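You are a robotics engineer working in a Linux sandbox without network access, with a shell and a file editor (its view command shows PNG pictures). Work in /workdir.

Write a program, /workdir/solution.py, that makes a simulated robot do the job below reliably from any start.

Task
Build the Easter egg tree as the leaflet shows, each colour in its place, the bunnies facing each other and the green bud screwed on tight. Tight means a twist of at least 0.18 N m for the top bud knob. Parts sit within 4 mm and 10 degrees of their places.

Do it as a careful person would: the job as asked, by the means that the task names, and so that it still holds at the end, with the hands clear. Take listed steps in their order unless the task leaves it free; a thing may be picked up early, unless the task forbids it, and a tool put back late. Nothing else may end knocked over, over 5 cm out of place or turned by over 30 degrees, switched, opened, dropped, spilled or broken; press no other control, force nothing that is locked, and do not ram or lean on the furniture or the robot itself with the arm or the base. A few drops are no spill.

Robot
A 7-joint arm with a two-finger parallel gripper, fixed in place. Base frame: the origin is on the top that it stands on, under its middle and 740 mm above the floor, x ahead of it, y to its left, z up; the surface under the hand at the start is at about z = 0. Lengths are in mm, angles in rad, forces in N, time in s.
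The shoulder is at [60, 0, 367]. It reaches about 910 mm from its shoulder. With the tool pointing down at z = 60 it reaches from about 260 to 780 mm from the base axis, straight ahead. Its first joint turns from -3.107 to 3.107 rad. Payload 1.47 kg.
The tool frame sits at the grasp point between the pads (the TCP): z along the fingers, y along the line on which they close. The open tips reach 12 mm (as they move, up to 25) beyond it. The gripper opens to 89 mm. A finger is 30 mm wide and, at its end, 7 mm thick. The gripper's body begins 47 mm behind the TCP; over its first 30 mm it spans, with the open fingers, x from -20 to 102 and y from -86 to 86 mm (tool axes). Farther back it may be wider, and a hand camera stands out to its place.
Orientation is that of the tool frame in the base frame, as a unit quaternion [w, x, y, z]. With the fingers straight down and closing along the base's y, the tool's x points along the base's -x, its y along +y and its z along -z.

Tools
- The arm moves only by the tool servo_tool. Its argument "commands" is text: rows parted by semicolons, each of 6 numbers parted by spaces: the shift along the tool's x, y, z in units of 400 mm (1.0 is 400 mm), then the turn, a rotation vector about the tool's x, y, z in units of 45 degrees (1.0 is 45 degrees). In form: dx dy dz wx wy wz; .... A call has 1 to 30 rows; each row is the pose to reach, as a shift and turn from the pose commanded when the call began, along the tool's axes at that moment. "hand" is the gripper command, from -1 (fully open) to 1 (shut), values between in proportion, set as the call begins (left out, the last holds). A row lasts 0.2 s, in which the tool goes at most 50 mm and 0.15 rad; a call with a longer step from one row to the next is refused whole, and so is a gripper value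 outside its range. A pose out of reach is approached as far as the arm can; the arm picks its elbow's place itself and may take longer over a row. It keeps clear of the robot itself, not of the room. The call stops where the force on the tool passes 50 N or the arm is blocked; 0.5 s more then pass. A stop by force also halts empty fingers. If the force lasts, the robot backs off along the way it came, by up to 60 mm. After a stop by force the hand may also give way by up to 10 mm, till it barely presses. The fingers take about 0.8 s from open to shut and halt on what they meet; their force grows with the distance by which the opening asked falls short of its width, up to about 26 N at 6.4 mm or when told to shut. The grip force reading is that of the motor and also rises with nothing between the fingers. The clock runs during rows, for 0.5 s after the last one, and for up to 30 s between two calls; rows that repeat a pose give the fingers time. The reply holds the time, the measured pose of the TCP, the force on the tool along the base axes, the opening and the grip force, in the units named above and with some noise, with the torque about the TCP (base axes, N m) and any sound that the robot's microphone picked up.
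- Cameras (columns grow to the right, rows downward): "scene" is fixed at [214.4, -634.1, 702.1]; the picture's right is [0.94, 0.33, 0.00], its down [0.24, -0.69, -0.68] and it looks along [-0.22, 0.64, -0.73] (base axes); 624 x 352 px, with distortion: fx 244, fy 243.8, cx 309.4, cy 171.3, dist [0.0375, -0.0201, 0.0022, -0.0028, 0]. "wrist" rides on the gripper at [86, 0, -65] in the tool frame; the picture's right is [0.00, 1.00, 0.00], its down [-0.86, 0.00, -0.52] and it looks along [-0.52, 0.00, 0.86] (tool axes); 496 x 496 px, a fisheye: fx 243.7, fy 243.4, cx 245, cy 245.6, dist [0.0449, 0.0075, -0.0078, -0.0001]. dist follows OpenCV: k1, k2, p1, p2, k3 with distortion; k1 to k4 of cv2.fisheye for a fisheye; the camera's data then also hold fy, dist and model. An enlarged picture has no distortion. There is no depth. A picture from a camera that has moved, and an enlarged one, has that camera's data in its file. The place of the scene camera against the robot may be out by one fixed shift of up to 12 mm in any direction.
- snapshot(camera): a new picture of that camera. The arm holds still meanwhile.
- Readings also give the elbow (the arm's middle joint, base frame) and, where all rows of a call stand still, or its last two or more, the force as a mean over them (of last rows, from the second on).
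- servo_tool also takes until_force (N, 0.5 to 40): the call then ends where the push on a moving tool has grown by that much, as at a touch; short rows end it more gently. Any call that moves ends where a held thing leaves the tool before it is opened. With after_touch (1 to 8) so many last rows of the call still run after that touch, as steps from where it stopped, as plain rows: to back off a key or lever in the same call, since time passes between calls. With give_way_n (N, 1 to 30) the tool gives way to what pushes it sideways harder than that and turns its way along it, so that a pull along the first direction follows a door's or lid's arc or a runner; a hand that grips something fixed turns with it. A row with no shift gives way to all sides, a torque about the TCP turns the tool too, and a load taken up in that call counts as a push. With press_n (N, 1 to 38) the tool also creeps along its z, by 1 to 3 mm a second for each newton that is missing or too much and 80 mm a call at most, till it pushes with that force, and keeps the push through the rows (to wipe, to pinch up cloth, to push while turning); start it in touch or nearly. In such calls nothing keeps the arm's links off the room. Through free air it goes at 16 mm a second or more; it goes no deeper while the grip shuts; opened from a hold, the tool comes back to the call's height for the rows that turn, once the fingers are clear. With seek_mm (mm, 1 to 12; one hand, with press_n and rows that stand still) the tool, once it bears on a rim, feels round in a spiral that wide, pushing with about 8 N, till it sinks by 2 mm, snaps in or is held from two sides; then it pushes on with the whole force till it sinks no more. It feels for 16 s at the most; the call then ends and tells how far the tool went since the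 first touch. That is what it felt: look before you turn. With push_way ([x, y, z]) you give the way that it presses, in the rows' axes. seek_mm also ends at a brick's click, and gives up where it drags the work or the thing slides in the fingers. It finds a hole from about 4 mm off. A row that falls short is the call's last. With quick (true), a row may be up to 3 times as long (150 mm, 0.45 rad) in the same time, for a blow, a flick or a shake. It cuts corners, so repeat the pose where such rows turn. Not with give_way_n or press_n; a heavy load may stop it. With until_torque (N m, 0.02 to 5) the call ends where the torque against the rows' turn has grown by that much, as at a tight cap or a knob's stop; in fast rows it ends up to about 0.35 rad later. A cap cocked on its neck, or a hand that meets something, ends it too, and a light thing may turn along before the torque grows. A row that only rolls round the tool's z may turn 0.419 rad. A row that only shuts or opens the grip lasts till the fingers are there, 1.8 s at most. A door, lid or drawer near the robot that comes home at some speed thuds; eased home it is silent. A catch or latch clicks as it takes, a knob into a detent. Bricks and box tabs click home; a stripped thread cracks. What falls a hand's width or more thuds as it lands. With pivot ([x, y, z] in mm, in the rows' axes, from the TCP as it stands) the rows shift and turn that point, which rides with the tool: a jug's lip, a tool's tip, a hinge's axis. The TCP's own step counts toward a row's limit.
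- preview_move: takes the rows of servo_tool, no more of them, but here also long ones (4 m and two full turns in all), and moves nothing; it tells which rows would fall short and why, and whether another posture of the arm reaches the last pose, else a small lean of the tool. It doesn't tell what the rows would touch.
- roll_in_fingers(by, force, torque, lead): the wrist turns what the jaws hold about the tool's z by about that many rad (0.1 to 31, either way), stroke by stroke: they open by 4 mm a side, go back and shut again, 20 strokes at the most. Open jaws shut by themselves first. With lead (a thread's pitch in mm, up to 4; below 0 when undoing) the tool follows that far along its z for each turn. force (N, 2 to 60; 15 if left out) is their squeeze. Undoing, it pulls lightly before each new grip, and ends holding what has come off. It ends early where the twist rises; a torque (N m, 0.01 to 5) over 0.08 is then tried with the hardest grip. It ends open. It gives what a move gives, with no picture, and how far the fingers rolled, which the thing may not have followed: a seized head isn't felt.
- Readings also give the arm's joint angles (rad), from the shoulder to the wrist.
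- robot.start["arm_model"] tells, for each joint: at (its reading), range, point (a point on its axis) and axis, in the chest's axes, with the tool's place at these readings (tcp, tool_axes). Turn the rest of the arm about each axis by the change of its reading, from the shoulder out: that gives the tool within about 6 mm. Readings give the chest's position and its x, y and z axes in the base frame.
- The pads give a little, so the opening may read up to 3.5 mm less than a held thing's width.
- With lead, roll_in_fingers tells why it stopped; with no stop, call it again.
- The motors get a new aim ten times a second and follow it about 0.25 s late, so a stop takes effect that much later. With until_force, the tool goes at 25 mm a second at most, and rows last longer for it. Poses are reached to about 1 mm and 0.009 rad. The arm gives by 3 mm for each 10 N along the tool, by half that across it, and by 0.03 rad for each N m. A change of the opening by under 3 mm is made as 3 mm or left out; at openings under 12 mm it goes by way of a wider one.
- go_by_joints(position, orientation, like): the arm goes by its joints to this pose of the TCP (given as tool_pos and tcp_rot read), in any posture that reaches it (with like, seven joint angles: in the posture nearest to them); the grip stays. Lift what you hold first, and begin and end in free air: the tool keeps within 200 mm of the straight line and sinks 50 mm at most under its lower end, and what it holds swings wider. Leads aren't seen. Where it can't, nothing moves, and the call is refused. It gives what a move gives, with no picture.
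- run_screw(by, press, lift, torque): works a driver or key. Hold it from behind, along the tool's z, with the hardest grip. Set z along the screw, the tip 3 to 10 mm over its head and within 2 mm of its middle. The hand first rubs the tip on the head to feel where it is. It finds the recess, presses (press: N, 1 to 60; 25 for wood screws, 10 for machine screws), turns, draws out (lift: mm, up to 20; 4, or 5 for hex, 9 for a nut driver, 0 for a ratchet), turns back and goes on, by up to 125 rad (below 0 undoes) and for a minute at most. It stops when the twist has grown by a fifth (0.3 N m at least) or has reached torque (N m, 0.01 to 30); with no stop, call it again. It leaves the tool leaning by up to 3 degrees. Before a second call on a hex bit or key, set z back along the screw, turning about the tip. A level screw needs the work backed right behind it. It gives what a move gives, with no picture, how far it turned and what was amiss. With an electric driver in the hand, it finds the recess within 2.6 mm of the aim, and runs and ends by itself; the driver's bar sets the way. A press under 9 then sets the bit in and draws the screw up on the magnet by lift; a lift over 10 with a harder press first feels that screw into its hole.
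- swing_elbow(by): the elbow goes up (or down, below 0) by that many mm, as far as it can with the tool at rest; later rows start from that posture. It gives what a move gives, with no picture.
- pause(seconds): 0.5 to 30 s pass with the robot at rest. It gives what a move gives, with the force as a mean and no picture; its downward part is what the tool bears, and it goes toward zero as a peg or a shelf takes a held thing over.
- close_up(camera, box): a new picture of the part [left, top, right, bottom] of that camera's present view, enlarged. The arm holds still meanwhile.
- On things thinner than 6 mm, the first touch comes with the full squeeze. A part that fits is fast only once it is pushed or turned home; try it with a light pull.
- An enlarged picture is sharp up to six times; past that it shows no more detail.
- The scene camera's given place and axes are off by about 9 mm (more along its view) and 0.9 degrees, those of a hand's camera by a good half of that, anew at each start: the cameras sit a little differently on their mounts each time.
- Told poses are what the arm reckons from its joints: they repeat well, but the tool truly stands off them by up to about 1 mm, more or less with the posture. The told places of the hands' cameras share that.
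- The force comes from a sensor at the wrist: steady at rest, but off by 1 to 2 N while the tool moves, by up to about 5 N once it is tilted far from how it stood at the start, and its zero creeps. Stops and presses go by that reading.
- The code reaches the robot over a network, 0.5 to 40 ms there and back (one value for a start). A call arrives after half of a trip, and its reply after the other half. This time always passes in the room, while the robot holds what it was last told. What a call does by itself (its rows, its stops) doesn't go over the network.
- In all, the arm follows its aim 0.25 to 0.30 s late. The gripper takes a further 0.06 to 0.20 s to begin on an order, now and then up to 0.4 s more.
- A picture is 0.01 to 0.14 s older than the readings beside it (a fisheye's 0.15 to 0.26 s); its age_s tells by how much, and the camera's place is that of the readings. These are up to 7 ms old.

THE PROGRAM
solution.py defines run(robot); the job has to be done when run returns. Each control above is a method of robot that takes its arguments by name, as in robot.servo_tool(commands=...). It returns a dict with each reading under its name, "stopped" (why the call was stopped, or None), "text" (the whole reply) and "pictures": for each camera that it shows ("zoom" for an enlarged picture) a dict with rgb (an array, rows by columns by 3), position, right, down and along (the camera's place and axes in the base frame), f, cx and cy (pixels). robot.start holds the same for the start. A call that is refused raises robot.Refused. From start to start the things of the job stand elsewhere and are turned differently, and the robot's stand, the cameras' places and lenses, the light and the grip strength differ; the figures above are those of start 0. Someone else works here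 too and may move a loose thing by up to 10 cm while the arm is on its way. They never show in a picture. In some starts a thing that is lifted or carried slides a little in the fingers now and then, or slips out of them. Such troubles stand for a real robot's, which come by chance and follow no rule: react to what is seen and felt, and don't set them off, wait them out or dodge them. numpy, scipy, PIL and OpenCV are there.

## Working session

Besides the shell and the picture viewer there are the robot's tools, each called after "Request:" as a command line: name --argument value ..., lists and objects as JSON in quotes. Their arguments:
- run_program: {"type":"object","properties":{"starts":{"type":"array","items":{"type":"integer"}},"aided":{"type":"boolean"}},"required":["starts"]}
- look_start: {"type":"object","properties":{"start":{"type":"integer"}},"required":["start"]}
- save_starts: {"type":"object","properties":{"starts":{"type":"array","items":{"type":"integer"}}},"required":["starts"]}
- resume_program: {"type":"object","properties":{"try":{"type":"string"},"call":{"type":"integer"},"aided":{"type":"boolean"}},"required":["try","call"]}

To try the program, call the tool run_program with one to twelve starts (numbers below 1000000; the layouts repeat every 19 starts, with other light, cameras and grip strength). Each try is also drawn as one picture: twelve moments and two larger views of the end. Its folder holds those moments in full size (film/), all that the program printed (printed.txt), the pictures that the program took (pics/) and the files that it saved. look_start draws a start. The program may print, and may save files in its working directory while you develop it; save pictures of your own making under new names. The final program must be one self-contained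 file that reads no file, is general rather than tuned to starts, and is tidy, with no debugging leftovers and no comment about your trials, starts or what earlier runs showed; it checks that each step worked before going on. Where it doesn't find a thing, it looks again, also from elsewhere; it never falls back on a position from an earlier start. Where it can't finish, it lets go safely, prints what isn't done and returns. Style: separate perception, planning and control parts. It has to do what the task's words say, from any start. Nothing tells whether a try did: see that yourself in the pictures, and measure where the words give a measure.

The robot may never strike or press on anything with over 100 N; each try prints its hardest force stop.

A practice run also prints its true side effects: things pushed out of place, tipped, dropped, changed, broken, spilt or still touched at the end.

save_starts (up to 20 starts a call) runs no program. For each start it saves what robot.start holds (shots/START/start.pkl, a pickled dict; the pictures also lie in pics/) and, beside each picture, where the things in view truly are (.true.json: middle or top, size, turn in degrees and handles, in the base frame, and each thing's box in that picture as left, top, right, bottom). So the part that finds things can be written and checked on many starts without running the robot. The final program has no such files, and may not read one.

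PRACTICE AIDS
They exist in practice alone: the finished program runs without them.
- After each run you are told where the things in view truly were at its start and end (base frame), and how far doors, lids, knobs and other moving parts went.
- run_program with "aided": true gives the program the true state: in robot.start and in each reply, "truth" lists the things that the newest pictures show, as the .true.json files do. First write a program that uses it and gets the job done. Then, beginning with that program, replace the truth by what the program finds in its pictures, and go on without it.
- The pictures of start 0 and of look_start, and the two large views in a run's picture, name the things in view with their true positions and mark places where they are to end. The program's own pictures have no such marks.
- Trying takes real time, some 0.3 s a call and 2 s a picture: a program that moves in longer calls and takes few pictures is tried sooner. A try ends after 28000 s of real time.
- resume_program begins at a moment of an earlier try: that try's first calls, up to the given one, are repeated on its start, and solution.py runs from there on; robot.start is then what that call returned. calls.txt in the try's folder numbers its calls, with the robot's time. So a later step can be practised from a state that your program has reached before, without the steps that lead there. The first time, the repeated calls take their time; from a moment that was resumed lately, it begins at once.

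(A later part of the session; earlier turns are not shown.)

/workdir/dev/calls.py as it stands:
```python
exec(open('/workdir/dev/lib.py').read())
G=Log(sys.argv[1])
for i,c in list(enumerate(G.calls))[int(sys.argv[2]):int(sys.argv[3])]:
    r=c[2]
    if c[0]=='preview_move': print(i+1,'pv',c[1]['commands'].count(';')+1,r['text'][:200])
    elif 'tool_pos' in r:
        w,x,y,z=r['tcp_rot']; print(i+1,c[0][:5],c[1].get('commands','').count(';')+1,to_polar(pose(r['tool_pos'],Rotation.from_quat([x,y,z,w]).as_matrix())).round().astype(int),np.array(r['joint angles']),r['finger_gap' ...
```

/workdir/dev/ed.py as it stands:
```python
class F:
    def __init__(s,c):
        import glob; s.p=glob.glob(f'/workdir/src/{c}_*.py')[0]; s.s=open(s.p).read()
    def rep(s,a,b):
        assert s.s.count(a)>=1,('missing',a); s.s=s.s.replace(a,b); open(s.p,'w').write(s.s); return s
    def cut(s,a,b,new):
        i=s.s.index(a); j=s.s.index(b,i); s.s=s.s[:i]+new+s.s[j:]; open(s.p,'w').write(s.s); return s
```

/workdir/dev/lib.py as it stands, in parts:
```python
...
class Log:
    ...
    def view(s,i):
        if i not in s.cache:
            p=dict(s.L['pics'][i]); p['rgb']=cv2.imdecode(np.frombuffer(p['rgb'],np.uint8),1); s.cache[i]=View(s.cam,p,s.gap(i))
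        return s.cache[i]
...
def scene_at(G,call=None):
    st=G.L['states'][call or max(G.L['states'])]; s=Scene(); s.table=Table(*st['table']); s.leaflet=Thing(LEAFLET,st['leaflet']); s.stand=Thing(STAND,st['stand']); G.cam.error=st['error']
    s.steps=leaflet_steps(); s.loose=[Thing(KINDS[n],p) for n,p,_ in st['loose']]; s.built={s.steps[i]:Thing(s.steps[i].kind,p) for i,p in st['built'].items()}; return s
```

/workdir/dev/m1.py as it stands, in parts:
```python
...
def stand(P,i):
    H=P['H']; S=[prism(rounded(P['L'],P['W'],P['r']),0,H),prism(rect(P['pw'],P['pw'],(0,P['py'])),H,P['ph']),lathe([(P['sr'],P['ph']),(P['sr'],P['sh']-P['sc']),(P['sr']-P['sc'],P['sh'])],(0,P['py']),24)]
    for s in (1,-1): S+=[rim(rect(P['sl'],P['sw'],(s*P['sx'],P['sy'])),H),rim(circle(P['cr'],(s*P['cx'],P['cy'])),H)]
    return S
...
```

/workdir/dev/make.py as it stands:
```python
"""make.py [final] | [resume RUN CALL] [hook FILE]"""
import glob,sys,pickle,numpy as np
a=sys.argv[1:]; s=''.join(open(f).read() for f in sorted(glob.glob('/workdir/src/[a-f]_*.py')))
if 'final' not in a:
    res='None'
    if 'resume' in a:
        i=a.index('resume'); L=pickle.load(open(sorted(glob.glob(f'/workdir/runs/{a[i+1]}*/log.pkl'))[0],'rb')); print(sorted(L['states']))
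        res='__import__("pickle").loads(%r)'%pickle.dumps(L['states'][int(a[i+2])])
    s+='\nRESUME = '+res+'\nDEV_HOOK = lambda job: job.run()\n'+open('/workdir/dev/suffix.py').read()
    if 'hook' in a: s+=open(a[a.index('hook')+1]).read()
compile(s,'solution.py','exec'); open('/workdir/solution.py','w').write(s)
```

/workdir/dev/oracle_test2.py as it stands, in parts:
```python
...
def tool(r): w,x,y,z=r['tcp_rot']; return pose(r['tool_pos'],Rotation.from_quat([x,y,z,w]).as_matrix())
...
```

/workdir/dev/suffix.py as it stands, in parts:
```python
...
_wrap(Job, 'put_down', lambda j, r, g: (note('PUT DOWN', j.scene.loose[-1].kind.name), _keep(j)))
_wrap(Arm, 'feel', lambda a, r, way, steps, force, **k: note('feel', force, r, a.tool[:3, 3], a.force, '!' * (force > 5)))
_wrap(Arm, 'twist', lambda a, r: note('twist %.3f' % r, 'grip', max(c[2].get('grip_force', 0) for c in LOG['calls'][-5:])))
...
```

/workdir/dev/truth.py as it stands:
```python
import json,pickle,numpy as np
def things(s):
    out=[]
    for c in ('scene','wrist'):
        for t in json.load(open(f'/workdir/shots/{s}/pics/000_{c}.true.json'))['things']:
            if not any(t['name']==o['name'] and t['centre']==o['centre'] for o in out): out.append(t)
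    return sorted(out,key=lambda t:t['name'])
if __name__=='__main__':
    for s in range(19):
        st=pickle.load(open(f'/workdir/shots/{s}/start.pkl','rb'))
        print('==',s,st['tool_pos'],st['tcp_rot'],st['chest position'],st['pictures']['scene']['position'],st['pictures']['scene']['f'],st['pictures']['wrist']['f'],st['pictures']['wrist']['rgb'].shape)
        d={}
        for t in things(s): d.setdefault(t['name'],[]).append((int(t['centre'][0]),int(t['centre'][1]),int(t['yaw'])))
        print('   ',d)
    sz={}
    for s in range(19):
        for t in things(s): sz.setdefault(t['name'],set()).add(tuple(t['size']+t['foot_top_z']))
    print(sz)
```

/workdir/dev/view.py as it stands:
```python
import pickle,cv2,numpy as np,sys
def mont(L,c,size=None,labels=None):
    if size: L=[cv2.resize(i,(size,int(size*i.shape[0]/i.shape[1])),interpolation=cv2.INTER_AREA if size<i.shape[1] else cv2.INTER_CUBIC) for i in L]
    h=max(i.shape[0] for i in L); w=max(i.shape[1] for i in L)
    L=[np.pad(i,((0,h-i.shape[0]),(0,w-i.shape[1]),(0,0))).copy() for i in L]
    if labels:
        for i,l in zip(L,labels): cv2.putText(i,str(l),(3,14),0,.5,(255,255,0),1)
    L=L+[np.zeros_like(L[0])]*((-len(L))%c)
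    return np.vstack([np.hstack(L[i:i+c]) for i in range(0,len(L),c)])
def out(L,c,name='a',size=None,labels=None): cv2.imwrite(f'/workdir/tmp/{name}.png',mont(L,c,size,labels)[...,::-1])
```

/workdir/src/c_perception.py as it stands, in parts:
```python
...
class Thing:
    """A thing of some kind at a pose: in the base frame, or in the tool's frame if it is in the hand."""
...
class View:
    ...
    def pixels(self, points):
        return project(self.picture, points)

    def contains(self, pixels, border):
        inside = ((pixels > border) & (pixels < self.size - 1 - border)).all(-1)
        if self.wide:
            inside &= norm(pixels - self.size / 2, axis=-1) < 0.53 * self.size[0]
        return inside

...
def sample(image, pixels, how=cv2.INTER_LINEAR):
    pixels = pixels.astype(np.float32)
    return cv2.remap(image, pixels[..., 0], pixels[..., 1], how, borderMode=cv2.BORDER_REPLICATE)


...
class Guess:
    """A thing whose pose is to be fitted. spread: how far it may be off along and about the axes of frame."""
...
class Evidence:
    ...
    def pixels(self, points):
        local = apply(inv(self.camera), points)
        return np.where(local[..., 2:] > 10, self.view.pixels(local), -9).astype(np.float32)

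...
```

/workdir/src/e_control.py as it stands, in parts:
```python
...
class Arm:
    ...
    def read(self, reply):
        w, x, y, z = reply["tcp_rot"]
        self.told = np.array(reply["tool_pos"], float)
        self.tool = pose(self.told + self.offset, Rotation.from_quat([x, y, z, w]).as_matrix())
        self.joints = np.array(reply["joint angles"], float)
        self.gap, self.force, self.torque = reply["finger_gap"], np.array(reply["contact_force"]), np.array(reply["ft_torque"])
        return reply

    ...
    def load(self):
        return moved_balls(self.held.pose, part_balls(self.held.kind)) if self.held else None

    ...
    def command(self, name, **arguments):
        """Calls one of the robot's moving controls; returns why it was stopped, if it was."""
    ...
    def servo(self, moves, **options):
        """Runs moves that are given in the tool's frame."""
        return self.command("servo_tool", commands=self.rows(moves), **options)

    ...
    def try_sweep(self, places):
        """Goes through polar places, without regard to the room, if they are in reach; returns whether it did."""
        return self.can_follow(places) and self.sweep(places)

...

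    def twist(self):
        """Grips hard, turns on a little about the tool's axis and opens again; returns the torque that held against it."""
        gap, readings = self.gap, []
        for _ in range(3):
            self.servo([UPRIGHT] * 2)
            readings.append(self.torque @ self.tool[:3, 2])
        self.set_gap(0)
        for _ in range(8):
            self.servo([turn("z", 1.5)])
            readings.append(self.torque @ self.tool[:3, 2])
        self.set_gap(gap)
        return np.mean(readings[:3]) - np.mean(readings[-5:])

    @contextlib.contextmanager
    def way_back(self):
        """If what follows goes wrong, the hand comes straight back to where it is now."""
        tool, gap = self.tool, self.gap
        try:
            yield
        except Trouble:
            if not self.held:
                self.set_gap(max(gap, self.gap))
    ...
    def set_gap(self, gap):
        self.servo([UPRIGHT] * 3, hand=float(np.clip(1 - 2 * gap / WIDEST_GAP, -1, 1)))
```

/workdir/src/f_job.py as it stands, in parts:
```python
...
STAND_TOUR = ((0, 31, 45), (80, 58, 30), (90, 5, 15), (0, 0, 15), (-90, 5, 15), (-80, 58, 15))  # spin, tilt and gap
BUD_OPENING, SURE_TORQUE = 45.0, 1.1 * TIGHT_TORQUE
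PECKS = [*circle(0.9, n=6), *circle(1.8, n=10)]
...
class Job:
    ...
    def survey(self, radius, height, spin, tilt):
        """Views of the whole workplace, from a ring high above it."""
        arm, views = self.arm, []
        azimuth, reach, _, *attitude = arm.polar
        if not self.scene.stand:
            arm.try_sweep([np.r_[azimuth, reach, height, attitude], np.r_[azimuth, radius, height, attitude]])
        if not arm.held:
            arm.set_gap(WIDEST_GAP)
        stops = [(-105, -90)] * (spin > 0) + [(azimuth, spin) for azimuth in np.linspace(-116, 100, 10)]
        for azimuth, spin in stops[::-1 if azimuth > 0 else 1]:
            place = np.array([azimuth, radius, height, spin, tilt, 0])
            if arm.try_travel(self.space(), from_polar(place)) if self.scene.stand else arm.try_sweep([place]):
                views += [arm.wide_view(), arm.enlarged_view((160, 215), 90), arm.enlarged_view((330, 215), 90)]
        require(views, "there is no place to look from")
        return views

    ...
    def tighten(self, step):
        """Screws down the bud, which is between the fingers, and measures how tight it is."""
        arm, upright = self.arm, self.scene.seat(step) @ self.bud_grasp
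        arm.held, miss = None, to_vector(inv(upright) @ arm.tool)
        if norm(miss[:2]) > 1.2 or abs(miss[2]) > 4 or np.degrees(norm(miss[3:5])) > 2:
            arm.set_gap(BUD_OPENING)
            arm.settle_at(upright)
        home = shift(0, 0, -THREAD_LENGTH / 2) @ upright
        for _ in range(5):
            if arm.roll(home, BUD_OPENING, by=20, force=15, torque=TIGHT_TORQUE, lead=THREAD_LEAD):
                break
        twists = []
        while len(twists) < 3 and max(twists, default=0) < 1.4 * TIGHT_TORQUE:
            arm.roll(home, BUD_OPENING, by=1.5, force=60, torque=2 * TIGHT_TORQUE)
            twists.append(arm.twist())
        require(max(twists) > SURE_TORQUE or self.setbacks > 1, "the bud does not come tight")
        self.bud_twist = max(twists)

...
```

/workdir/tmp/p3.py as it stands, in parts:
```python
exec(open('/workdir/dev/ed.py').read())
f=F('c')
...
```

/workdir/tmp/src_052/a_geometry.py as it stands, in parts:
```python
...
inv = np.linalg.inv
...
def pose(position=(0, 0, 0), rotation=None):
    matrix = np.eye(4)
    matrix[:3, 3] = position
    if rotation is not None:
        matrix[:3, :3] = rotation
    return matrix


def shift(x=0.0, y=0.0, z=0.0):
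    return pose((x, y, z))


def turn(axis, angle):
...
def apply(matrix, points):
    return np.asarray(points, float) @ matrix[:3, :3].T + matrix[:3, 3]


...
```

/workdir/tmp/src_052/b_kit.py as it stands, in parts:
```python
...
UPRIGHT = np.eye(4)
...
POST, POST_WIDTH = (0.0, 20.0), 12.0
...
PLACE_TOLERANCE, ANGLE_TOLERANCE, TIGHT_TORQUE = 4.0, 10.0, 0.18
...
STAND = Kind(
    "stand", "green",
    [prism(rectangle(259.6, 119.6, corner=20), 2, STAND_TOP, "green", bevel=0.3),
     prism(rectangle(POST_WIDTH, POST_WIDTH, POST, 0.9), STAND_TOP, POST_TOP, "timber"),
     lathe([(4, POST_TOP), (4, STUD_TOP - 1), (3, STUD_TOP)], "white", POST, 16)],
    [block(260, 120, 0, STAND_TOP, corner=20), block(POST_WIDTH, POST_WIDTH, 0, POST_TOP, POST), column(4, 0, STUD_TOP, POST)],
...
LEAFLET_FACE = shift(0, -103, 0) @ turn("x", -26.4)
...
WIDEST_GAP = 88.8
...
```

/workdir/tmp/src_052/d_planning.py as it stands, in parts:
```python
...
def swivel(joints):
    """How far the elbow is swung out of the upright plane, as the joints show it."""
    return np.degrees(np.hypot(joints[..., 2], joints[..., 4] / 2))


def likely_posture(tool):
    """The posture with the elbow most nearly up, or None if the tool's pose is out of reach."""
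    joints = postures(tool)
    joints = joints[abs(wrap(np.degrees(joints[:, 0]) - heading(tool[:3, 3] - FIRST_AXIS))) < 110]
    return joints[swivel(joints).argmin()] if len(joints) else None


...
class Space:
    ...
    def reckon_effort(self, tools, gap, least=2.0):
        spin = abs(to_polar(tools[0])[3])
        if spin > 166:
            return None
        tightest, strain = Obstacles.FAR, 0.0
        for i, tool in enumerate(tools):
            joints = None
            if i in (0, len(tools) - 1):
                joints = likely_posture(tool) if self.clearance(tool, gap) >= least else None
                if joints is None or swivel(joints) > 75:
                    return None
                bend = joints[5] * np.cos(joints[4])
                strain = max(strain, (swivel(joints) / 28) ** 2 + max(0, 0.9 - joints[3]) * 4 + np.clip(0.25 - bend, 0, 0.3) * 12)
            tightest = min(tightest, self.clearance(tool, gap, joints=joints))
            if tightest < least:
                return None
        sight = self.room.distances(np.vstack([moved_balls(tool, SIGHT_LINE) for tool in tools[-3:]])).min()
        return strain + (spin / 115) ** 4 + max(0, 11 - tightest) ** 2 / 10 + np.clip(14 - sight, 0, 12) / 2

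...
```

```bash
cd /workdir; python3 - <<'E'
exec(open('/workdir/dev/ed.py').read())
F('e').cut('    def twist(self):','    @contextlib.contextmanager','''    def twist(self):
        """Grips hard, turns on a little about the tool's axis and opens again; returns the torque that held against it."""

        def torques(move, count):
            for _ in range(count):
                self.servo(move)
                yield self.torque @ self.tool[:3, 2]

        gap, at_rest = self.gap, np.mean(list(torques([UPRIGHT] * 2, 3)))
        self.set_gap(0)
        strongest = sorted(torques([turn("z", 1.5)], 8))[:3]
        self.set_gap(gap)
        return at_rest - np.mean(strongest)

''')
F('f').rep('1.4 * TIGHT_TORQUE','1.6 * TIGHT_TORQUE').rep('1.1 * TIGHT_TORQUE','1.2 * TIGHT_TORQUE')
E
grep -n "^\[2[0-4][0-9]\]" runs/053_start4/notes.txt | cut -c1-150 | tail -22; python3 dev/calls.py 053_start4 228 243
```

```text
73:[200]  #109 sits tulip [0.4 0.2 0.8 0.3 0.2 0. ] s0.99 
74:[200]  #110 sits tulip [0.6 0.4 0.6 0.5 0.2 0. ] s0.98 
75:[200] BUILT tulip 
76:[204] plan white bunny  c6.3 hold (3, 0, 36) [-80 330  49 109   0] [-22 206  64  67   0] 
77:[210]  #111 locate white bunny [-0.2 -0.1 -0.1 -0.1 -0.   0.7] s0.91 
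78:[216]  #112 locate white bunny [ 0.6  0.1  0.6 -0.1  0.  -0.1] s0.92 
79:[219]  #113 attempt white bunny [-0.1 -0.1  0.1 -0.1 -0.4  0.1] s0.95 
80:[219]  #114 attempt white bunny [-1.1 -0.1  0.8 -0.1 -1.6  0.2] s0.96 
81:[219] taken gap 14.4 
82:[225]  #115 attempt white bunny [-0. -0. -0.  0.  0.  0.] s0.86 
83:[225]  #116 attempt white bunny [-1.2  0.   0.7  0.1 -1.3  0.1] s0.97 
84:[225] SLID white bunny 1.4 mm 1.3 deg s0.87
85:[225]  #117 track_stand stand [ 0.2 -0.8  0.  -0.  -0.   0. ] s1.00 
86:[228]  #118 attempt white bunny [-0. -0. -0. -0.  0.  0.] s0.95 
87:[228]  #119 attempt white bunny [-0.4  0.   0.2 -0.1 -0.2  0.2] s0.95 
88:[228]  #120 track_stand stand [ 0.   0.2 -0.1 -0.  -0.  -0. ] s0.99 
89:[234] feel 3 True [249.5 -78.4  63.9] [0.  0.4 1.2] 
90:[235] feel 5 True [249.5 -78.5  63.8] [-0.2  0.2  2.1] 
91:[236] feel 7 True [249.3 -78.4  63.8] [-0.8  0.4  1.3] !
92:[236] home [-0.3  0.1  1.9] 
93:[238] TROUBLE in build a move fell short
94:[248] swing_elbow None [ 379.1 -132.4  380.3]  
229 servo 3 [-22 204  79  67   2   0] [ 0.01 -0.07 -0.57  3.16 -0.35  0.04 -0.99] 14.4 [0.0, 0.5, 0.2] 
230 servo 4 [-22 205  73  68   1   0] [ 0.41 -0.03 -0.86  3.15 -0.07  0.01 -1.17] 14.4 [0.2, 0.7, 0.2] 
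231 servo 4 [-22 205  73  67   2   0] [ 0.45 -0.03 -0.9   3.15 -0.06  0.   -1.17] 14.4 [0.0, 0.4, 0.1] 
232 servo 4 [-22 204  73  68   2   0] [ 0.46 -0.03 -0.91  3.16 -0.06  0.   -1.18] 14.4 [-0.1, 0.4, 0.4] 
233 servo 4 [-22 205  74  67   2   0] [ 0.53 -0.04 -0.99  3.16 -0.04 -0.   -1.19] 14.4 [-0.3, 0.4, 0.1] 
234 servo 13 [-22 205  64  67   2   0] [ 2.11 -0.08 -2.42  3.13  0.36 -0.07 -1.45] 14.4 [0.0, 0.4, 1.2] stopped in row 9: the force on the tool changed by as much as was asked; the commanded pose now lies on the row's line, as far along as the tool got
235 servo 5 [-22 205  64  67   2   0] [ 2.12 -0.08 -2.42  3.13  0.36 -0.07 -1.45] 14.4 [-0.2, 0.2, 2.1] stopped in row 2: the force on the tool changed by as much as was asked; the commanded pose now lies on the row's line, as far along as the tool got
236 servo 5 [-22 205  64  67   2   0] [ 2.12 -0.08 -2.42  3.13  0.36 -0.07 -1.45] 14.4 [-0.8, 0.4, 1.3] stopped in row 3: the force on the tool changed by as much as was asked; the commanded pose now lies on the row's line, as far along as the tool got
237 servo 3 [-22 206  64  67   2   0] [ 2.14 -0.08 -2.44  3.13  0.37 -0.07 -1.45] 24.3 [0.0, 0.6, -0.1] 
238 servo 8 [-22 205  67  67   2   0] [ 1.96 -0.05 -2.26  3.14  0.35 -0.04 -1.43] 24.3 [-0.1, 0.8, 0.0] 
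239 servo 3 [-22 205  67  67   2   0] [ 1.96 -0.05 -2.26  3.14  0.35 -0.04 -1.43] 89.0 [-0.2, 0.6, 0.0] 
240 pv 9 would fall short: row 1, 2, 3, 4, 5, 6, 7, 8, 9 (row 1: joint 4 at its end (1 is at the shoulder); short by 102.0 mm and 0.0 rad; another posture of the arm reaches the last pose)
241 pv 9 would fall short: row 1, 2, 3, 4, 5, 6, 7, 8, 9 (row 1: joint 4 at its end (1 is at the shoulder); short by 39.0 mm and 0.0 rad; another posture of the arm reaches the last pose)
242 pv 9 would fall short: row 1, 2 (row 1: joint 4 at its end (1 is at the shoulder); short by 102.0 mm and 0.0 rad; another posture of the arm reaches the last pose)
243 pv 9 would fall short: row 1 (row 1: joint 4 at its end (1 is at the shoulder); short by 39.0 mm and 0.0 rad; another posture of the arm reaches the last pose)
```

```bash
cd /workdir; python3 - <<'E'
import pickle,numpy as np,collections
L=pickle.load(open('/workdir/runs/053_start4/log.pkl','rb')); d=collections.defaultdict(list)
for n,k,r,t in L['calls']:
    if 'grip_force' in r: d[round(r['finger_gap']/2)*2].append(r['grip_force'])
for g in sorted(d): print(g,len(d[g]),np.percentile(d[g],[0,50,100]),end='; ')
E
python3 dev/calls.py 053_start4 243 250 | cut -c1-150; grep -n "^\[4[4-7][0-9]\]" runs/053_start4/notes.txt | cut -c1-150 | tail -5
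```

```text
14 36 [ 0.  23.  23.8]; 16 10 [0.  0.  0.1]; 24 5 [0.  0.1 0.1]; 26 18 [ 0.   0.1 16.6]; 28 78 [18.6 21.9 22.6]; 30 31 [ 0.  16.6 28.3]; 32 119 [16.2 19.1 22.4]; 38 27 [0.  0.  0.2]; 40 17 [0.  0.1 0.2]; 42 65 [0.  0.1 0.2]; 44 44 [0.  0.  0.2]; 46 85 [0.  0.1 0.2]; 88 70 [0.  0.1 0.2]; 244 pv 9 would fall short: row 1, 2 (row 1: joint 4 at its end (1 is at the shoulder); short by 102.0 mm and 0.0 rad; another posture of the arm reach
245 pv 9 would fall short: row 1 (row 1: joint 4 at its end (1 is at the shoulder); short by 39.0 mm and 0.0 rad; another posture of the arm reaches t
246 pv 3 every row is in reach
247 servo 14 [-23 346 381  67   2   0] [ 0.61 -0.71 -0.78  2.3  -0.46  1.38 -0.74] 89.0 [-0.1, 0.6, 0.1] 
248 swing 1 [-23 345 380  67   2   0] [ 0.04 -0.5  -0.38  2.33 -0.15  1.27 -1.03] 89.0 [-0.2, 0.6, 0.6] 
249 pv 7 every row is in reach
250 servo 22 [-70 347 392 -23  19   0] [-0.89 -0.71 -0.2   2.54 -0.34  1.04  0.69] 89.0 [0.1, 0.6, 0.5] 
232:[459] plan pink egg  c1.9 hold (0, 0, 16.5) [-60 540  32 -30 -12] [-61 252  91 -75  -9] 
233:[464]  #226 locate pink egg [-0.  0.  0. -0.  0. -0.] s0.00 !
234:[464] TROUBLE in take the pink egg is not where it was
235:[473] swing_elbow None [ -80.1 -319.4  399.9]  
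236:[475] swing_elbow None [ -93.2 -314.2  400.4]  
```

```bash
cd /workdir; python3 - <<'E'
exec(open('/workdir/dev/ed.py').read())
F('f').rep('''        if not arm.held:
            arm.set_gap(WIDEST_GAP)
''','''        if not arm.held and arm.squeeze > 3:
            arm.set_gap(arm.gap + 12)
''').rep('''else arm.try_sweep([place]):
''','''else arm.try_sweep([place]):
                if not arm.held and not views:
                    arm.set_gap(WIDEST_GAP)
''')
F('e').rep('''        self.gap, self.force, self.torque = reply["finger_gap"], np.array(reply["contact_force"]), np.array(reply["ft_torque"])
''','''        self.gap, self.squeeze = reply["finger_gap"], reply["grip_force"]
        self.force, self.torque = np.array(reply["contact_force"]), np.array(reply["ft_torque"])
''')
F('d').rep('''                bend = joints[5] * np.cos(joints[4])
                strain = max(strain, (swivel(joints) / 28) ** 2 + max(0, 0.9 - joints[3]) * 4 + np.clip(0.25 - bend, 0, 0.3) * 12)
''','''                strain = max(strain, awkwardness(joints))
''').rep('''def likely_posture(tool):''','''def awkwardness(joints):
    """A cost for an elbow that is swung out, stretched or folded up, and for a wrist that is nearly straight."""
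    elbow, bend = joints[3], joints[5] * np.cos(joints[4])
    return (swivel(joints) / 28) ** 2 + max(0, 4 * (0.9 - elbow), 30 * (elbow - 3.05)) + 12 * np.clip(0.25 - bend, 0, 0.3)


def likely_posture(tool):''')
E
grep -n "\.force\b" src/*.py; cat dev/t_plan.py | head -40; awk 'length>130{print FILENAME": "FNR": "length}' src/*.py; python3 - <<'E'
import re,glob,ast,collections
s=''.join(open(f).read() for f in sorted(glob.glob('/workdir/src/[a-f]_*.py')))
t=ast.parse(s); names=set()
for n in ast.walk(t):
    if isinstance(n,(ast.FunctionDef,ast.ClassDef)): names.add(n.name)
for n in t.body:
    if isinstance(n,ast.Assign):
        for x in ast.walk(n.targets[0]):
            if isinstance(x,ast.Name): names.add(x.id)
print([n for n in names if len(re.findall(r'\b'+n+r'\b',s))<2])
E
```

```text
src/e_control.py:34:        self.force, self.torque = np.array(reply["contact_force"]), np.array(reply["ft_torque"])
exec(open('/workdir/dev/lib.py').read())
from truth import things as truth
KN={'long branch':LONG_BRANCH,'medium branch':MEDIUM_BRANCH,'short branch':SHORT_BRANCH,'long trunk sleeve':LONG_SLEEVE,'short trunk sleeve':SHORT_SLEEVE,'painted egg':EGGS['blue'],'wooden bunny':WHITE_BUNNY,'potted wooden tulip':TULIP,'tree stand':STAND}
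for s in map(int,sys.argv[1:]):
    T=[Thing(KN[t['name']],shift(*t['centre'][:2])@turn('z',t['yaw'])) for t in truth(s)]; st=[t for t in T if t.kind is STAND][0]; T.remove(st)
    table=Table(shift(300,100),np.array([800,900])); built=[]; o=[]; t0=time.time()
    for step in leaflet_steps():
        k=EGGS['blue'] if 'egg' in step.kind.name else step.kind; c=[t for t in T if t.kind is k]; part=c[0] if c else Thing(k,shift(60,-620))
        if c: T.remove(part)
        seat=st.pose@step.seat; post=norm(step.seat[:2,3]-POST)<1
        tr=transfers(Space(T+built+[st],table),part,same_poses(k,seat),STUD_TOP+25-seat[2,3] if post else 45,k is BUD)
        if tr:
            x=tr[0]; a,b=to_polar(x.start@x.grasp),to_polar(x.goal@x.grasp); o.append('%s:%.1f t%.0f%s'%(step.kind.name[0]+step.kind.name.split()[-1][:2],x.cost,b[4],' d%d'%x.hold.point[0] if k.period else ''))
        else: o.append(step.kind.name+' NONE')
        built.append(Thing(k,seat))
    print(s,'%.0fs'%(time.time()-t0),', '.join(o))
src/c_perception.py: 651: 132
src/e_control.py: 175: 131
['__post_init__', 'angle_between']
```

```bash
cd /workdir; cat src/a_geometry.py; sed -n 1,100p src/b_kit.py; sed -n 110,190p src/b_kit.py
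```

```text
"""Builds the Easter egg tree with one arm and the camera on its hand.

Sections: geometry, the kit, perception, planning, control, and the job itself.
Lengths are in mm and angles in degrees unless a name says otherwise; poses are 4 x 4 matrices.
"""
import contextlib
import functools
import itertools
from dataclasses import dataclass, field

import cv2
import numpy as np
from scipy.spatial.transform import Rotation

# ======================================================================================
# Geometry
# ======================================================================================

inv = np.linalg.inv
norm = np.linalg.norm


def pose(position=(0, 0, 0), rotation=None):
    matrix = np.eye(4)
    matrix[:3, 3] = position
    if rotation is not None:
        matrix[:3, :3] = rotation
    return matrix


def shift(x=0.0, y=0.0, z=0.0):
    return pose((x, y, z))


def turn(axis, angle):
    i, j = {"x": (1, 2), "y": (2, 0), "z": (0, 1)}[axis]
    matrix = np.eye(4)
    matrix[i, i] = matrix[j, j] = np.cos(np.radians(angle))
    matrix[j, i] = np.sin(np.radians(angle))
    matrix[i, j] = -matrix[j, i]
    return matrix


def from_vector(v):
    """The pose for a shift and a rotation vector (rad)."""
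    return pose(v[:3], Rotation.from_rotvec(v[3:]).as_matrix())


def to_vector(matrix):
    return np.r_[matrix[:3, 3], Rotation.from_matrix(matrix[:3, :3]).as_rotvec()]


def apply(matrix, points):
    return np.asarray(points, float) @ matrix[:3, :3].T + matrix[:3, 3]


def unit(v):
    return v / (norm(v, axis=-1, keepdims=True) + 1e-12)


def wrap(angle):
    return (angle + 180) % 360 - 180


def heading(v):
    return np.degrees(np.arctan2(v[1], v[0]))


def angle_between(a, b):
    return np.degrees(np.arccos(np.clip(unit(a) @ unit(b), -1, 1)))


def circle(radius, centre=(0, 0), n=32):
    a = np.arange(n) * 2 * np.pi / n
    return np.c_[np.cos(a), np.sin(a)] * radius + centre


def rectangle(length, width, centre=(0, 0), corner=0.0):
    signs = np.array([[1, 1], [-1, 1], [-1, -1], [1, -1]])
    corners = signs * [length / 2 - corner, width / 2 - corner] + centre
    if not corner:
        return corners
    arcs = (np.arange(4)[:, None] + np.linspace(0, 1, 7)) * np.pi / 2
    return (corners[:, None] + corner * np.dstack([np.cos(arcs), np.sin(arcs)])).reshape(-1, 2)


def ellipse(x, y, a, b, angle=0.0):
    return circle(1, n=28) * [a, b] @ turn("z", angle)[:2, :2].T + [x, y]


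class Solid:
    """A convex piece of one colour, lofted through rings of equally many points; true to within tolerance."""

    def __init__(self, rings, colour=None, tolerance=0.12):
        rings = np.asarray(rings, float)
        count, n, _ = rings.shape
        self.colour, self.tolerance = colour, tolerance
        self.points = points = rings.reshape(-1, 3)
        self.centre = points.mean(0)
        self.radius = norm(points - self.centre, axis=1).max()
        ring, i = np.mgrid[:count, :n]
        this, after, before = ring * n + i, ring * n + (i + 1) % n, ring * n + (i - 1) % n
        sides = np.cross(points[after[1:]] - points[this[:-1]], points[this[1:]] - points[after[:-1]])
        cap = np.cross(rings[0], np.roll(rings[0], 1, 0)).sum(0)
        normals = unit(np.r_[sides.reshape(-1, 3), [cap, cap]])
        anchors = np.r_[points[this[:-1].ravel()], rings[[0, -1], 0]]
        self.normals = normals * np.sign(((anchors - self.centre) * normals).sum(1))[:, None]
        self.offsets = (self.normals * anchors).sum(1)
        bottom, top = (count - 1) * n, (count - 1) * n + 1
        below, above = np.where(ring == 0, bottom, this - n), np.where(ring == count - 1, top, this)
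        self.edges = np.r_[np.c_[this.ravel(), after.ravel()], np.c_[this[:-1].ravel(), this[1:].ravel()]]
        self.faces = np.r_[np.c_[below.ravel(), above.ravel()], np.c_[this[:-1].ravel(), before[:-1].ravel()]]

    def outline(self, eye):
        """The ends of the edges that bound the solid as it is seen from eye."""
        front = (self.normals @ eye > self.offsets)[self.faces]
        return self.points[self.edges[front[:, 0] != front[:, 1]]]

    def hides(self, eye, points, margin):
        """Which of the points lie in or behind the solid, grown by margin."""
        rays, to_centre = points - eye, self.centre - eye
        along = np.clip(rays @ to_centre / (rays * rays).sum(1), 0, 1)
        near = norm(along[:, None] * rays - to_centre, axis=1) < self.radius + 2 * margin
        if near.any():
            rate = rays[near] @ self.normals.T + 1e-9
            crossing = (self.offsets + margin - self.normals @ eye) / rate
            near[near] = np.where(rate < 0, crossing, 0).max(1) < np.where(rate > 0, crossing, 1).min(1).clip(max=1)
        return near


class Rim:
    """The edge of an opening that is darker than the face round it; it faces +z, or -z with side -1."""

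    colour, tolerance, dark = None, 0.12, True

    def __init__(self, polygon, z, side=1):
        self.points = np.c_[polygon, np.full(len(polygon), z)]
        self.centre, self.side = self.points.mean(0), side

    def outline(self, eye):
        seen = self.side * unit(eye - self.centre)[2] > 0.15
        return np.stack([self.points, np.roll(self.points, 1, 0)], 1)[: len(self.points) * seen]


class Bore:
    """A round hole right through a part, along z: its near edge shows, and its far edge where one can look through."""

    colour, tolerance, dark = None, 0.12, False

    def __init__(self, radius, low, high):
        self.radius, self.rims = radius, [Rim(circle(radius), high), Rim(circle(radius), low, -1)]
        self.centre = np.array([0, 0, (low + high) / 2])

    def outline(self, eye):
        near, far = self.rims if eye[2] > self.centre[2] else self.rims[::-1]
        ends, far_ends = near.outline(eye), np.stack([far.points, np.roll(far.points, 1, 0)], 1)
        if not len(ends):
            return ends
        in_mouth = eye + (far_ends - eye) * (near.centre[2] - eye[2]) / (far.centre[2] - eye[2])
        return np.r_[ends, far_ends[(norm(in_mouth[..., :2], axis=2) < self.radius - 0.5).all(1)]]


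def prism(polygon, low, high, colour=None, bevel=0.0, frame=np.eye(4), tolerance=0.12):
    """A polygon drawn out along the z of frame, with bevelled edges if asked for."""
    middle, half = (polygon.max(0) + polygon.min(0)) / 2, np.ptp(polygon, axis=0) / 2
    levels = [(low, bevel), (low + bevel, 0), (high - bevel, 0), (high, bevel)] if bevel else [(low, 0), (high, 0)]
    rings = [np.c_[middle + (polygon - middle) * (1 - inset / half), np.full(len(polygon), z)] for z, inset in levels]
    return Solid(apply(frame, rings), colour, tolerance)


def lathe(profile, colour=None, centre=(0, 0), n=32, tolerance=0.12):
    return Solid([np.c_[circle(r, centre, n), np.full(n, z)] for r, z in profile], colour, tolerance)


# ======================================================================================
# The kit, the leaflet's plan and the shape of the robot
# ======================================================================================

UPRIGHT = np.eye(4)
SIDEWAYS = turn("x", 90)  # draws a polygon in x and z out along y

STAND_TOP, POST_TOP, STUD_TOP = 22.0, 180.0, 194.0
POST, POST_WIDTH = (0.0, 20.0), 12.0
SLOT_X, RECESS_X, FRONT_ROW_Y = 90.0, 43.0, -34.0
SOCKET_DEPTH = 8.0
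BRANCH_THICKNESS, PEG_TOP = 12.0, 23.0
ROCKING = 2.5  # how far a branch tips to either side on the post till the bud clamps it
THREAD_LEAD, THREAD_LENGTH = 1.25, 8.0
PLACE_TOLERANCE, ANGLE_TOLERANCE, TIGHT_TORQUE = 4.0, 10.0, 0.18


@dataclass(eq=False)
class Block:
    """An upright box with rounded corners, in its own frame: what the planner keeps clear of."""

    frame: np.ndarray
    half: np.ndarray
    corner: float = 0.0


def block(length, width, low, high, centre=(0, 0), corner=0.0):
    return Block(shift(*centre, (low + high) / 2), np.array([length, width, high - low]) / 2, corner)


def column(radius, low, high, centre=(0, 0)):
    return block(2 * radius, 2 * radius, low, high, centre, radius)


@dataclass(eq=False)
class Kind:
    """A kind of thing. Its frame has the origin under its middle, and z up as it stands."""

    name: str
    colour: str
    solids: list
    blocks: list = field(default_factory=list)
    rims: list = field(default_factory=list)
    period: int = 0  # the turn about z after which it is the same again; 0 if it is round
    lying: list = field(default_factory=list)  # the turns that lay it down in its other ways of resting

    def __post_init__(self):
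        self.points = np.vstack([solid.points for solid in self.solids])
        self.centre = (self.points.max(0) + self.points.min(0)) / 2
        self.radius = norm(self.points - self.centre, axis=1).max()

    def resting(self, attitude):
        """The pose in which it rests in that attitude on z = 0, with its middle over the origin."""
        x, y, _ = apply(attitude, self.centre)
        return shift(-x, -y, -apply(attitude, self.points)[:, 2].min()) @ attitude


def egg_kind(colour):
    t = np.linspace(np.arccos(1 - 3.65 / 22.63), np.pi - 0.08, 18)
    z = -np.cos(t)
    profile = np.c_[16.1 * np.sin(t) * (1 - 0.14 * z - 0.02 * z * z), (z + 1) * 22.63 - 3.65]
    return Kind(colour + " egg", colour, [lathe(profile, colour)],
                [column(16.2, 0, 31), column(11, 31, 41.5)], lying=[turn("y", 98)])


def sleeve_kind(name, height):
    wall = lathe([(12.5, 0), (14, 1.5), (14, height - 1.5), (12.5, height)], "brown")
    return Kind(name, "brown", [wall], [column(14, 0, height)], [Bore(9, 1.5, height - 1.5)], lying=[turn("y", 90)])


def branch_kind(name, length, pegs):
    places = [(side * x, 0) for x in pegs for side in (-1, 1)]
    peg = [(3, BRANCH_THICKNESS), (3, PEG_TOP - 1.2), (2, PEG_TOP)]
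    solids = [prism(rectangle(length, 28, corner=12), 0, BRANCH_THICKNESS, "white", bevel=0.6)]
    solids += [lathe(peg, "timber", place, 12) for place in places]
    blocks = [block(length, 28, 0, BRANCH_THICKNESS, corner=12)] + [column(3, 0, PEG_TOP, place) for place in places]
    return Kind(name, "white", solids, blocks, [Rim(rectangle(12.6, 12.6), BRANCH_THICKNESS)], period=180)


def bunny_kind(colour):
    pieces = [(rectangle(30, 14, (0, 7)), 7), (ellipse(-1.7, 25.7, 19.1, 16.4), 7), (ellipse(12.4, 42.5, 12.5, 9.4), 7),
              (ellipse(-20.25, 19.9, 5.4, 5.4), 4.75), (ellipse(3.25, 60.5, 3.8, 13.1, 20), 4.75),
              (ellipse(11.1, 62.7, 3.3, 12.6, -1), 4.75)]
    solids = [prism(polygon, -half, half, colour, 1.1, SIDEWAYS, 0.25) for polygon, half in pieces]
    blocks = [block(30, 14, 0, 14), block(51, 14, 12, 52), block(20, 10, 52, 76, (4.5, 0))]
    lying = [turn("x", 90), turn("x", -90), turn("y", 76.8), turn("y", -60.3), turn("y", -114.8)]
    return Kind(colour + " bunny", colour, solids, blocks, period=360, lying=lying)


EGGS = {colour: egg_kind(colour) for colour in ("blue", "pink", "yellow", "purple")}
SHORT_SLEEVE, LONG_SLEEVE = sleeve_kind("short sleeve", 22), sleeve_kind("long sleeve", 50)
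LONG_BRANCH = branch_kind("long branch", 250, (60, 108))
MEDIUM_BRANCH = branch_kind("medium branch", 176, (70,))
SHORT_BRANCH = branch_kind("short branch", 144, (56,))
BRANCHES = (LONG_BRANCH, MEDIUM_BRANCH, SHORT_BRANCH)
WHITE_BUNNY, BROWN_BUNNY = bunny_kind("white"), bunny_kind("brown")
TULIP = Kind(
    "tulip", "clay",
STAND = Kind(
    "stand", "green",
    [prism(rectangle(259.6, 119.6, corner=20), 2, STAND_TOP, "green", bevel=0.3),
     prism(rectangle(POST_WIDTH, POST_WIDTH, POST, 0.9), STAND_TOP, POST_TOP, "timber"),
     lathe([(4, POST_TOP), (4, STUD_TOP - 1), (3, STUD_TOP)], "white", POST, 16)],
    [block(260, 120, 0, STAND_TOP, corner=20), block(POST_WIDTH, POST_WIDTH, 0, POST_TOP, POST), column(4, 0, STUD_TOP, POST)],
    [Rim(polygon, STAND_TOP) for side in (-1, 1) for polygon in
     (rectangle(32, 16.1, (side * SLOT_X, FRONT_ROW_Y)), circle(14.05, (side * RECESS_X, FRONT_ROW_Y)))],
    period=360)


LEAFLET_FACE = shift(0, -103, 0) @ turn("x", -26.4)
LEAFLET = Kind(
    "leaflet", "white",
    [prism(rectangle(420, 2), 0, 297, "white", frame=LEAFLET_FACE), prism(rectangle(420, 190, (0, -8)), 0, 2, "white")],
    [Block(LEAFLET_FACE @ shift(0, 50, 148), np.array([215, 55, 154])), block(430, 120, 0, 272, (0, 80))], period=360)

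FIRST_AXIS, POLE = np.array([60.0, 0.0, 0.0]), (-110.0, 170.0)
ROBOT_BASE = Kind(
    "robot base", "dark",
    [prism(rectangle(277, 348, (0.5, 44)), 72, 100), lathe([(114, 0), (114, 72)], None, n=24),
     lathe([(66, 100), (52, 420)], None, FIRST_AXIS[:2], 16), lathe([(45, 100), (30, 420)], None, POLE, 12)],
    [block(275, 346, 72, 100, (0.5, 44)), column(112, 0, 72), column(64, 100, 112, FIRST_AXIS[:2]),
     column(48, 100, 420, FIRST_AXIS[:2]), column(40, 100, 900, POLE)])

CAMERA_MOUNT = pose((86.3, 0, -64.5), np.array([[0, 1, 0], [-0.8559, 0, -0.5172], [-0.5172, 0, 0.8559]]).T)
WIDEST_GAP = 88.8


def fingertip(gap):
    """How far the fingertips reach beyond the tool's origin."""
    return np.sqrt(55**2 - (gap / 2 - 9) ** 2) - 29.7


def fingers_kind(gap):
    """The fingers as the camera sees them; the links and the housing, without colour, only hide things."""
    tip, solids = fingertip(gap), []
    for side in (-1, 1):
        inner, frame = gap / 2, turn("x", -90) if side > 0 else turn("z", 180) @ turn("x", -90)
        solids += [prism(rectangle(29.2, 37.3, (0, 19.6 - tip), 2.6), inner, inner + 2, "dark", frame=frame),
                   prism(rectangle(32.2, 40, (0, 20 - tip), 3.7), inner + 2, inner + 6.95, "dark", frame=frame),
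                   prism(rectangle(34, 26, (0, 33 - tip)), inner + 2, inner + 14, frame=frame),
                   prism(rectangle(44, 50, (0, 60 - tip)), inner - 2, inner + 50, frame=frame)]
    solids.append(prism(rectangle(56, 130, (4, 0)), -70, -44))
    return Kind("fingers", "dark", solids)


@dataclass(eq=False)
class Step:
    """One part of the leaflet: its place in the stand's frame, how far it slides in, and the step that it rests on."""

    kind: Kind
    seat: np.ndarray
    depth: float
    support: "Step" = None

    @property
    def on_post(self):
        return np.allclose(self.seat[:2, 3], POST)


def leaflet_steps():
    steps = [Step(TULIP, shift(side * RECESS_X, FRONT_ROW_Y, STAND_TOP - SOCKET_DEPTH), SOCKET_DEPTH) for side in (-1, 1)]
    steps += [Step(kind, shift(side * SLOT_X, FRONT_ROW_Y, STAND_TOP - SOCKET_DEPTH) @ turn("z", 90 + 90 * side), SOCKET_DEPTH)
              for kind, side in ((WHITE_BUNNY, -1), (BROWN_BUNNY, 1))]
    height = STAND_TOP
    tiers = [(SHORT_SLEEVE, LONG_BRANCH, 0, {"pink": 60, "blue": 108}),
             (LONG_SLEEVE, MEDIUM_BRANCH, 90, {"yellow": 70}), (LONG_SLEEVE, SHORT_BRANCH, 0, {"purple": 56})]
    for sleeve, kind, angle, eggs in tiers:
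        steps.append(Step(sleeve, shift(*POST, height), STUD_TOP - height))
        height += np.ptp(sleeve.points[:, 2])
        branch = Step(kind, shift(*POST, height) @ turn("z", angle), STUD_TOP - height)
        steps.append(branch)
        height += BRANCH_THICKNESS
        if kind is SHORT_BRANCH:
            steps.append(Step(BUD, shift(*POST, height), STUD_TOP - height))
        steps += [Step(EGGS[colour], branch.seat @ shift(side * x, 0, BRANCH_THICKNESS), PEG_TOP - BRANCH_THICKNESS, branch)
                  for colour, x in eggs.items() for side in (-1, 1)]
    return steps
```

```bash
cd /workdir; python3 - <<'E'
exec(open('/workdir/dev/ed.py').read())
F('a').cut('def angle_between','def circle','')
F('e').rep('''        self.gap, self.squeeze = reply["finger_gap"], reply["grip_force"]
        self.force, self.torque = np.array(reply["contact_force"]), np.array(reply["ft_torque"])
''','''        self.gap, self.squeeze, self.torque = reply["finger_gap"], reply["grip_force"], np.array(reply["ft_torque"])
''')
s=open('/workdir/dev/suffix.py').read().replace("a.force,","LOG['calls'][-1][2]['contact_force'],"); open('/workdir/dev/suffix.py','w').write(s)
E
sed -n 651p src/c_perception.py; grep -n "go_by_joints" src/e_control.py; ls runs/*/log.pkl | sed 's#runs/##;s#/log.pkl##' | awk -F_start '{a[$2]=$0} END{for(k in a) printf "%s ", a[k]}'; ls tmp | head -50; df -h /workdir | tail -1
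```

```text
        guess = Guess(Thing(STAND, self.stand.pose), [reach, reach, 0.5, 0.08, 0.08, reach / 2], self.stand.pose @ shift(*POST, 80))
174:                        self.command("go_by_joints", position=tool[:3, 3].tolist(), orientation=[w, x, y, z], like=joints.tolist())
053_start0 052_start1 053_start2 053_start3 053_start4 047_start5 052_start6 052_start7 050_start8 050_start9 049_start10 047_start11 050_start12 050_start13 049_start14 052_start15 053_start16 050_start17 052_start18 a.png
b.png
d1.py
d10.py
d11.py
d12.py
d13.py
d14.py
d2.py
d3.py
d4.py
d5.py
d6.py
d7.py
d8.py
d9.py
e.py
e1.py
e10.py
e11.py
e12.py
e13.py
e14.py
e15.py
e16.py
e17.py
e18.py
e19.py
e2.py
e20.py
e21.py
e22.py
e3.py
e4.py
e5.py
e6.py
e7.py
e8.py
e9.py
find_after.txt
find_before.txt
h.py
h1.py
moves.pkl
o1.txt
o2.txt
p1.py
p2.py
p3.py
s1.py
/dev/vda        252G   11G   71G  14% /
```

```bash
cd /workdir; python3 - <<'E'
exec(open('/workdir/dev/ed.py').read())
F('c').rep('''        guess = Guess(Thing(STAND, self.stand.pose), [reach, reach, 0.5, 0.08, 0.08, reach / 2], self.stand.pose @ shift(*POST, 80))
''','''        frame = self.stand.pose
        guess = Guess(Thing(STAND, frame), [reach, reach, 0.5, 0.08, 0.08, reach / 2], frame @ shift(*POST, 80))
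''')
F('e').rep('''                        self.command("go_by_joints", position=tool[:3, 3].tolist(), orientation=[w, x, y, z], like=joints.tolist())
''','''                        self.command("go_by_joints", position=tool[:3, 3].tolist(), orientation=[w, x, y, z],
                                     like=joints.tolist())
''')
E
cat > dev/t_leaf.py <<'E'
exec(open('/workdir/dev/lib.py').read())
ims=[]
for r in sys.argv[1:]:
    G=Log(r); s=scene_at(G); 
    x,z=np.meshgrid(np.linspace(-210,210,420),np.linspace(297,0,297)); P=apply(s.leaflet.pose@LEAFLET_FACE,np.dstack([x,0*x-1,z]))
    best=np.zeros(x.shape); im=np.zeros(x.shape+(3,),np.uint8)
    for i in range(min(len(G.L['pics']),400)):
        p=G.L['pics'][i]
        if i>45 and p.get('model')!='fisheye': continue
        if i>45 and i<len(G.L['pics'])-14 and i%3: continue
        v=G.view(i); L=apply(inv(v.tool@v.camera.mount),P); px=v.pixels(L); ok=v.contains(px,2)&(L[...,2]>10)
        if ok.mean()<.02: G.cache.clear(); continue
        a=abs(np.gradient(px[...,0],axis=0)*np.gradient(px[...,1],axis=1)-np.gradient(px[...,0],axis=1)*np.gradient(px[...,1],axis=0))*ok
        c=sample(v.picture['rgb'],px); a=a*(cv2.erode((c.max(2)>70).astype(np.uint8),np.ones((1,1)))*0+1)
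        if i>45: a=a*0.5
        m=a>best; im[m]=c[m]; best[m]=a[m]; G.cache.clear()
    cv2.putText(im,r[4:],(4,14),0,.5,(255,0,0),1); ims.append(im); del G
rows=[np.hstack(ims[i:i+3]+[0*ims[0]]*(3-len(ims[i:i+3]))) for i in range(0,len(ims),3)]
cv2.imwrite('/workdir/tmp/a.png',np.vstack(rows)[...,::-1])
E
python3 dev/t_leaf.py 053_start0 052_start1 053_start2 053_start3 053_start4 047_start5 052_start6 052_start7 050_start8
```

```text
(no output)
```

View /workdir/tmp/a.png

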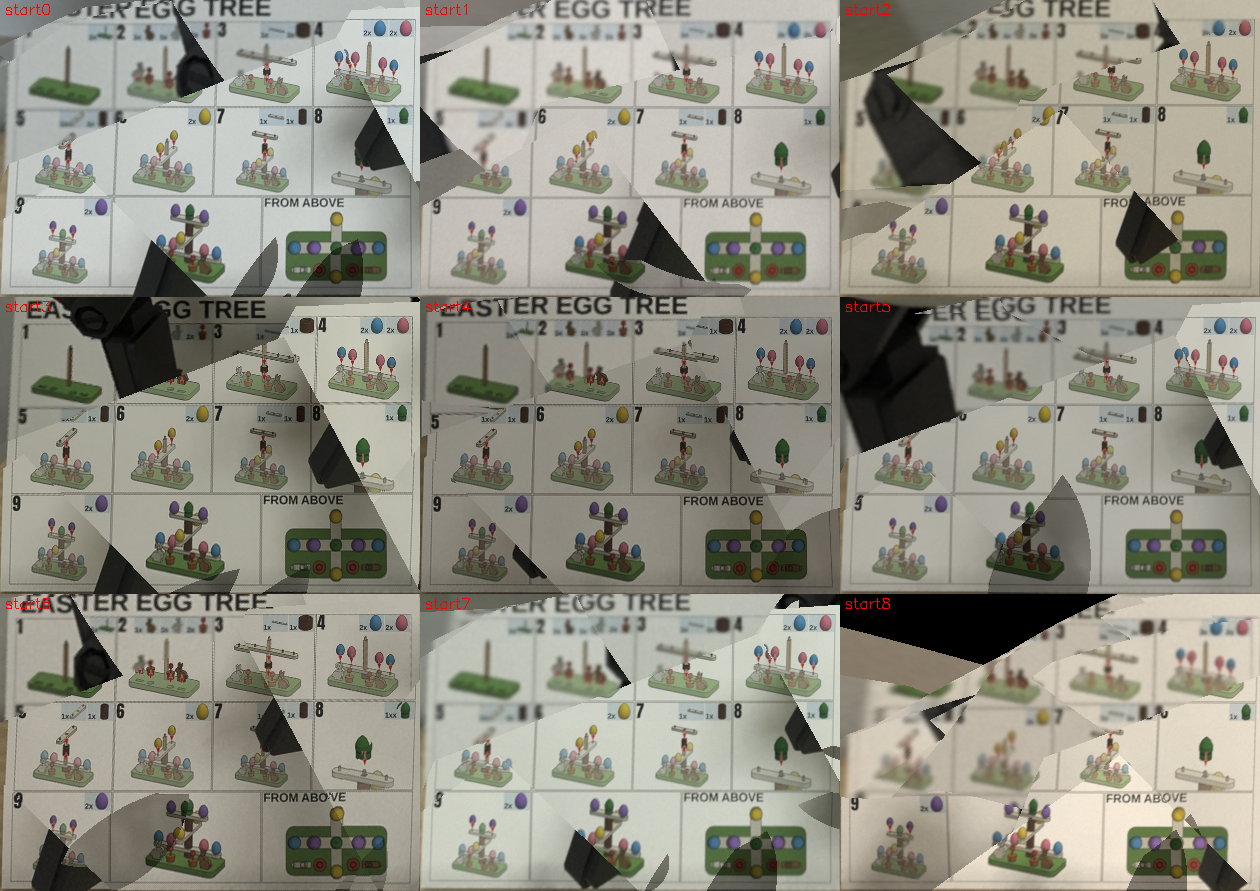

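```bash
cd /workdir; sed -e 's/np.linspace(-210,210,420),np.linspace(297,0,297)/np.linspace(-85,210,420),np.linspace(105,0,150)/' dev/t_leaf.py > dev/t_leaf2.py; python3 dev/t_leaf2.py 053_start3 053_start4 050_start9 049_start10 047_start11 050_start12 050_start13 049_start14 052_start15 053_start16 050_start17 052_start18
```

```text
(no output)
```

View /workdir/tmp/a.png

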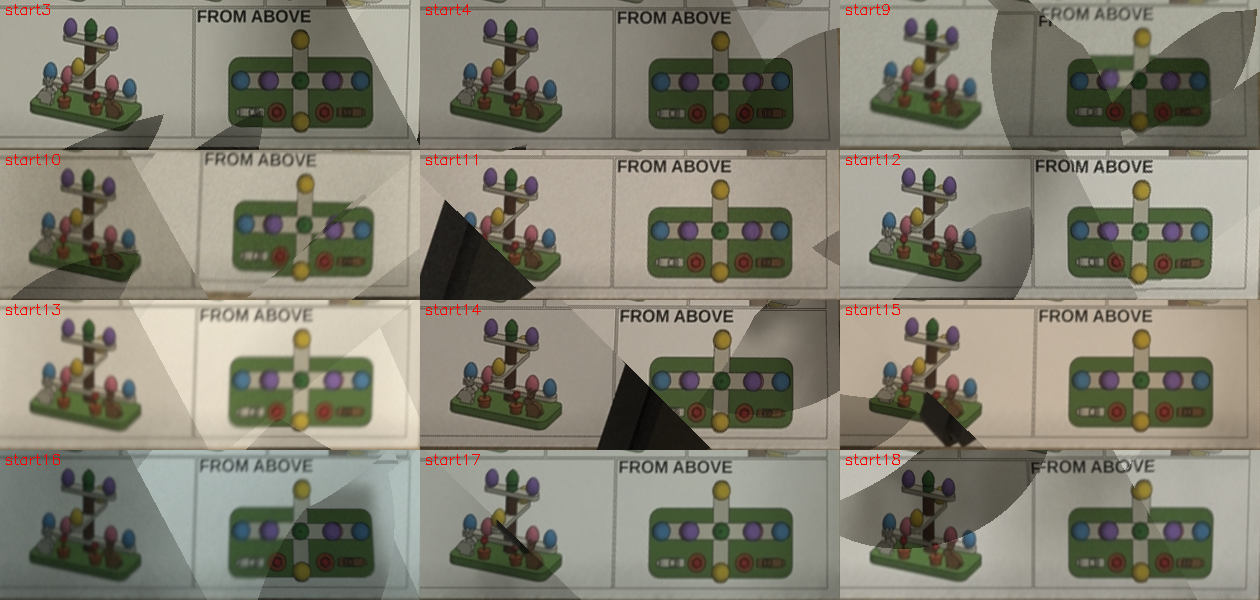

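```bash
cd /workdir
python3 dev/make.py
```

```text
(no output)
```

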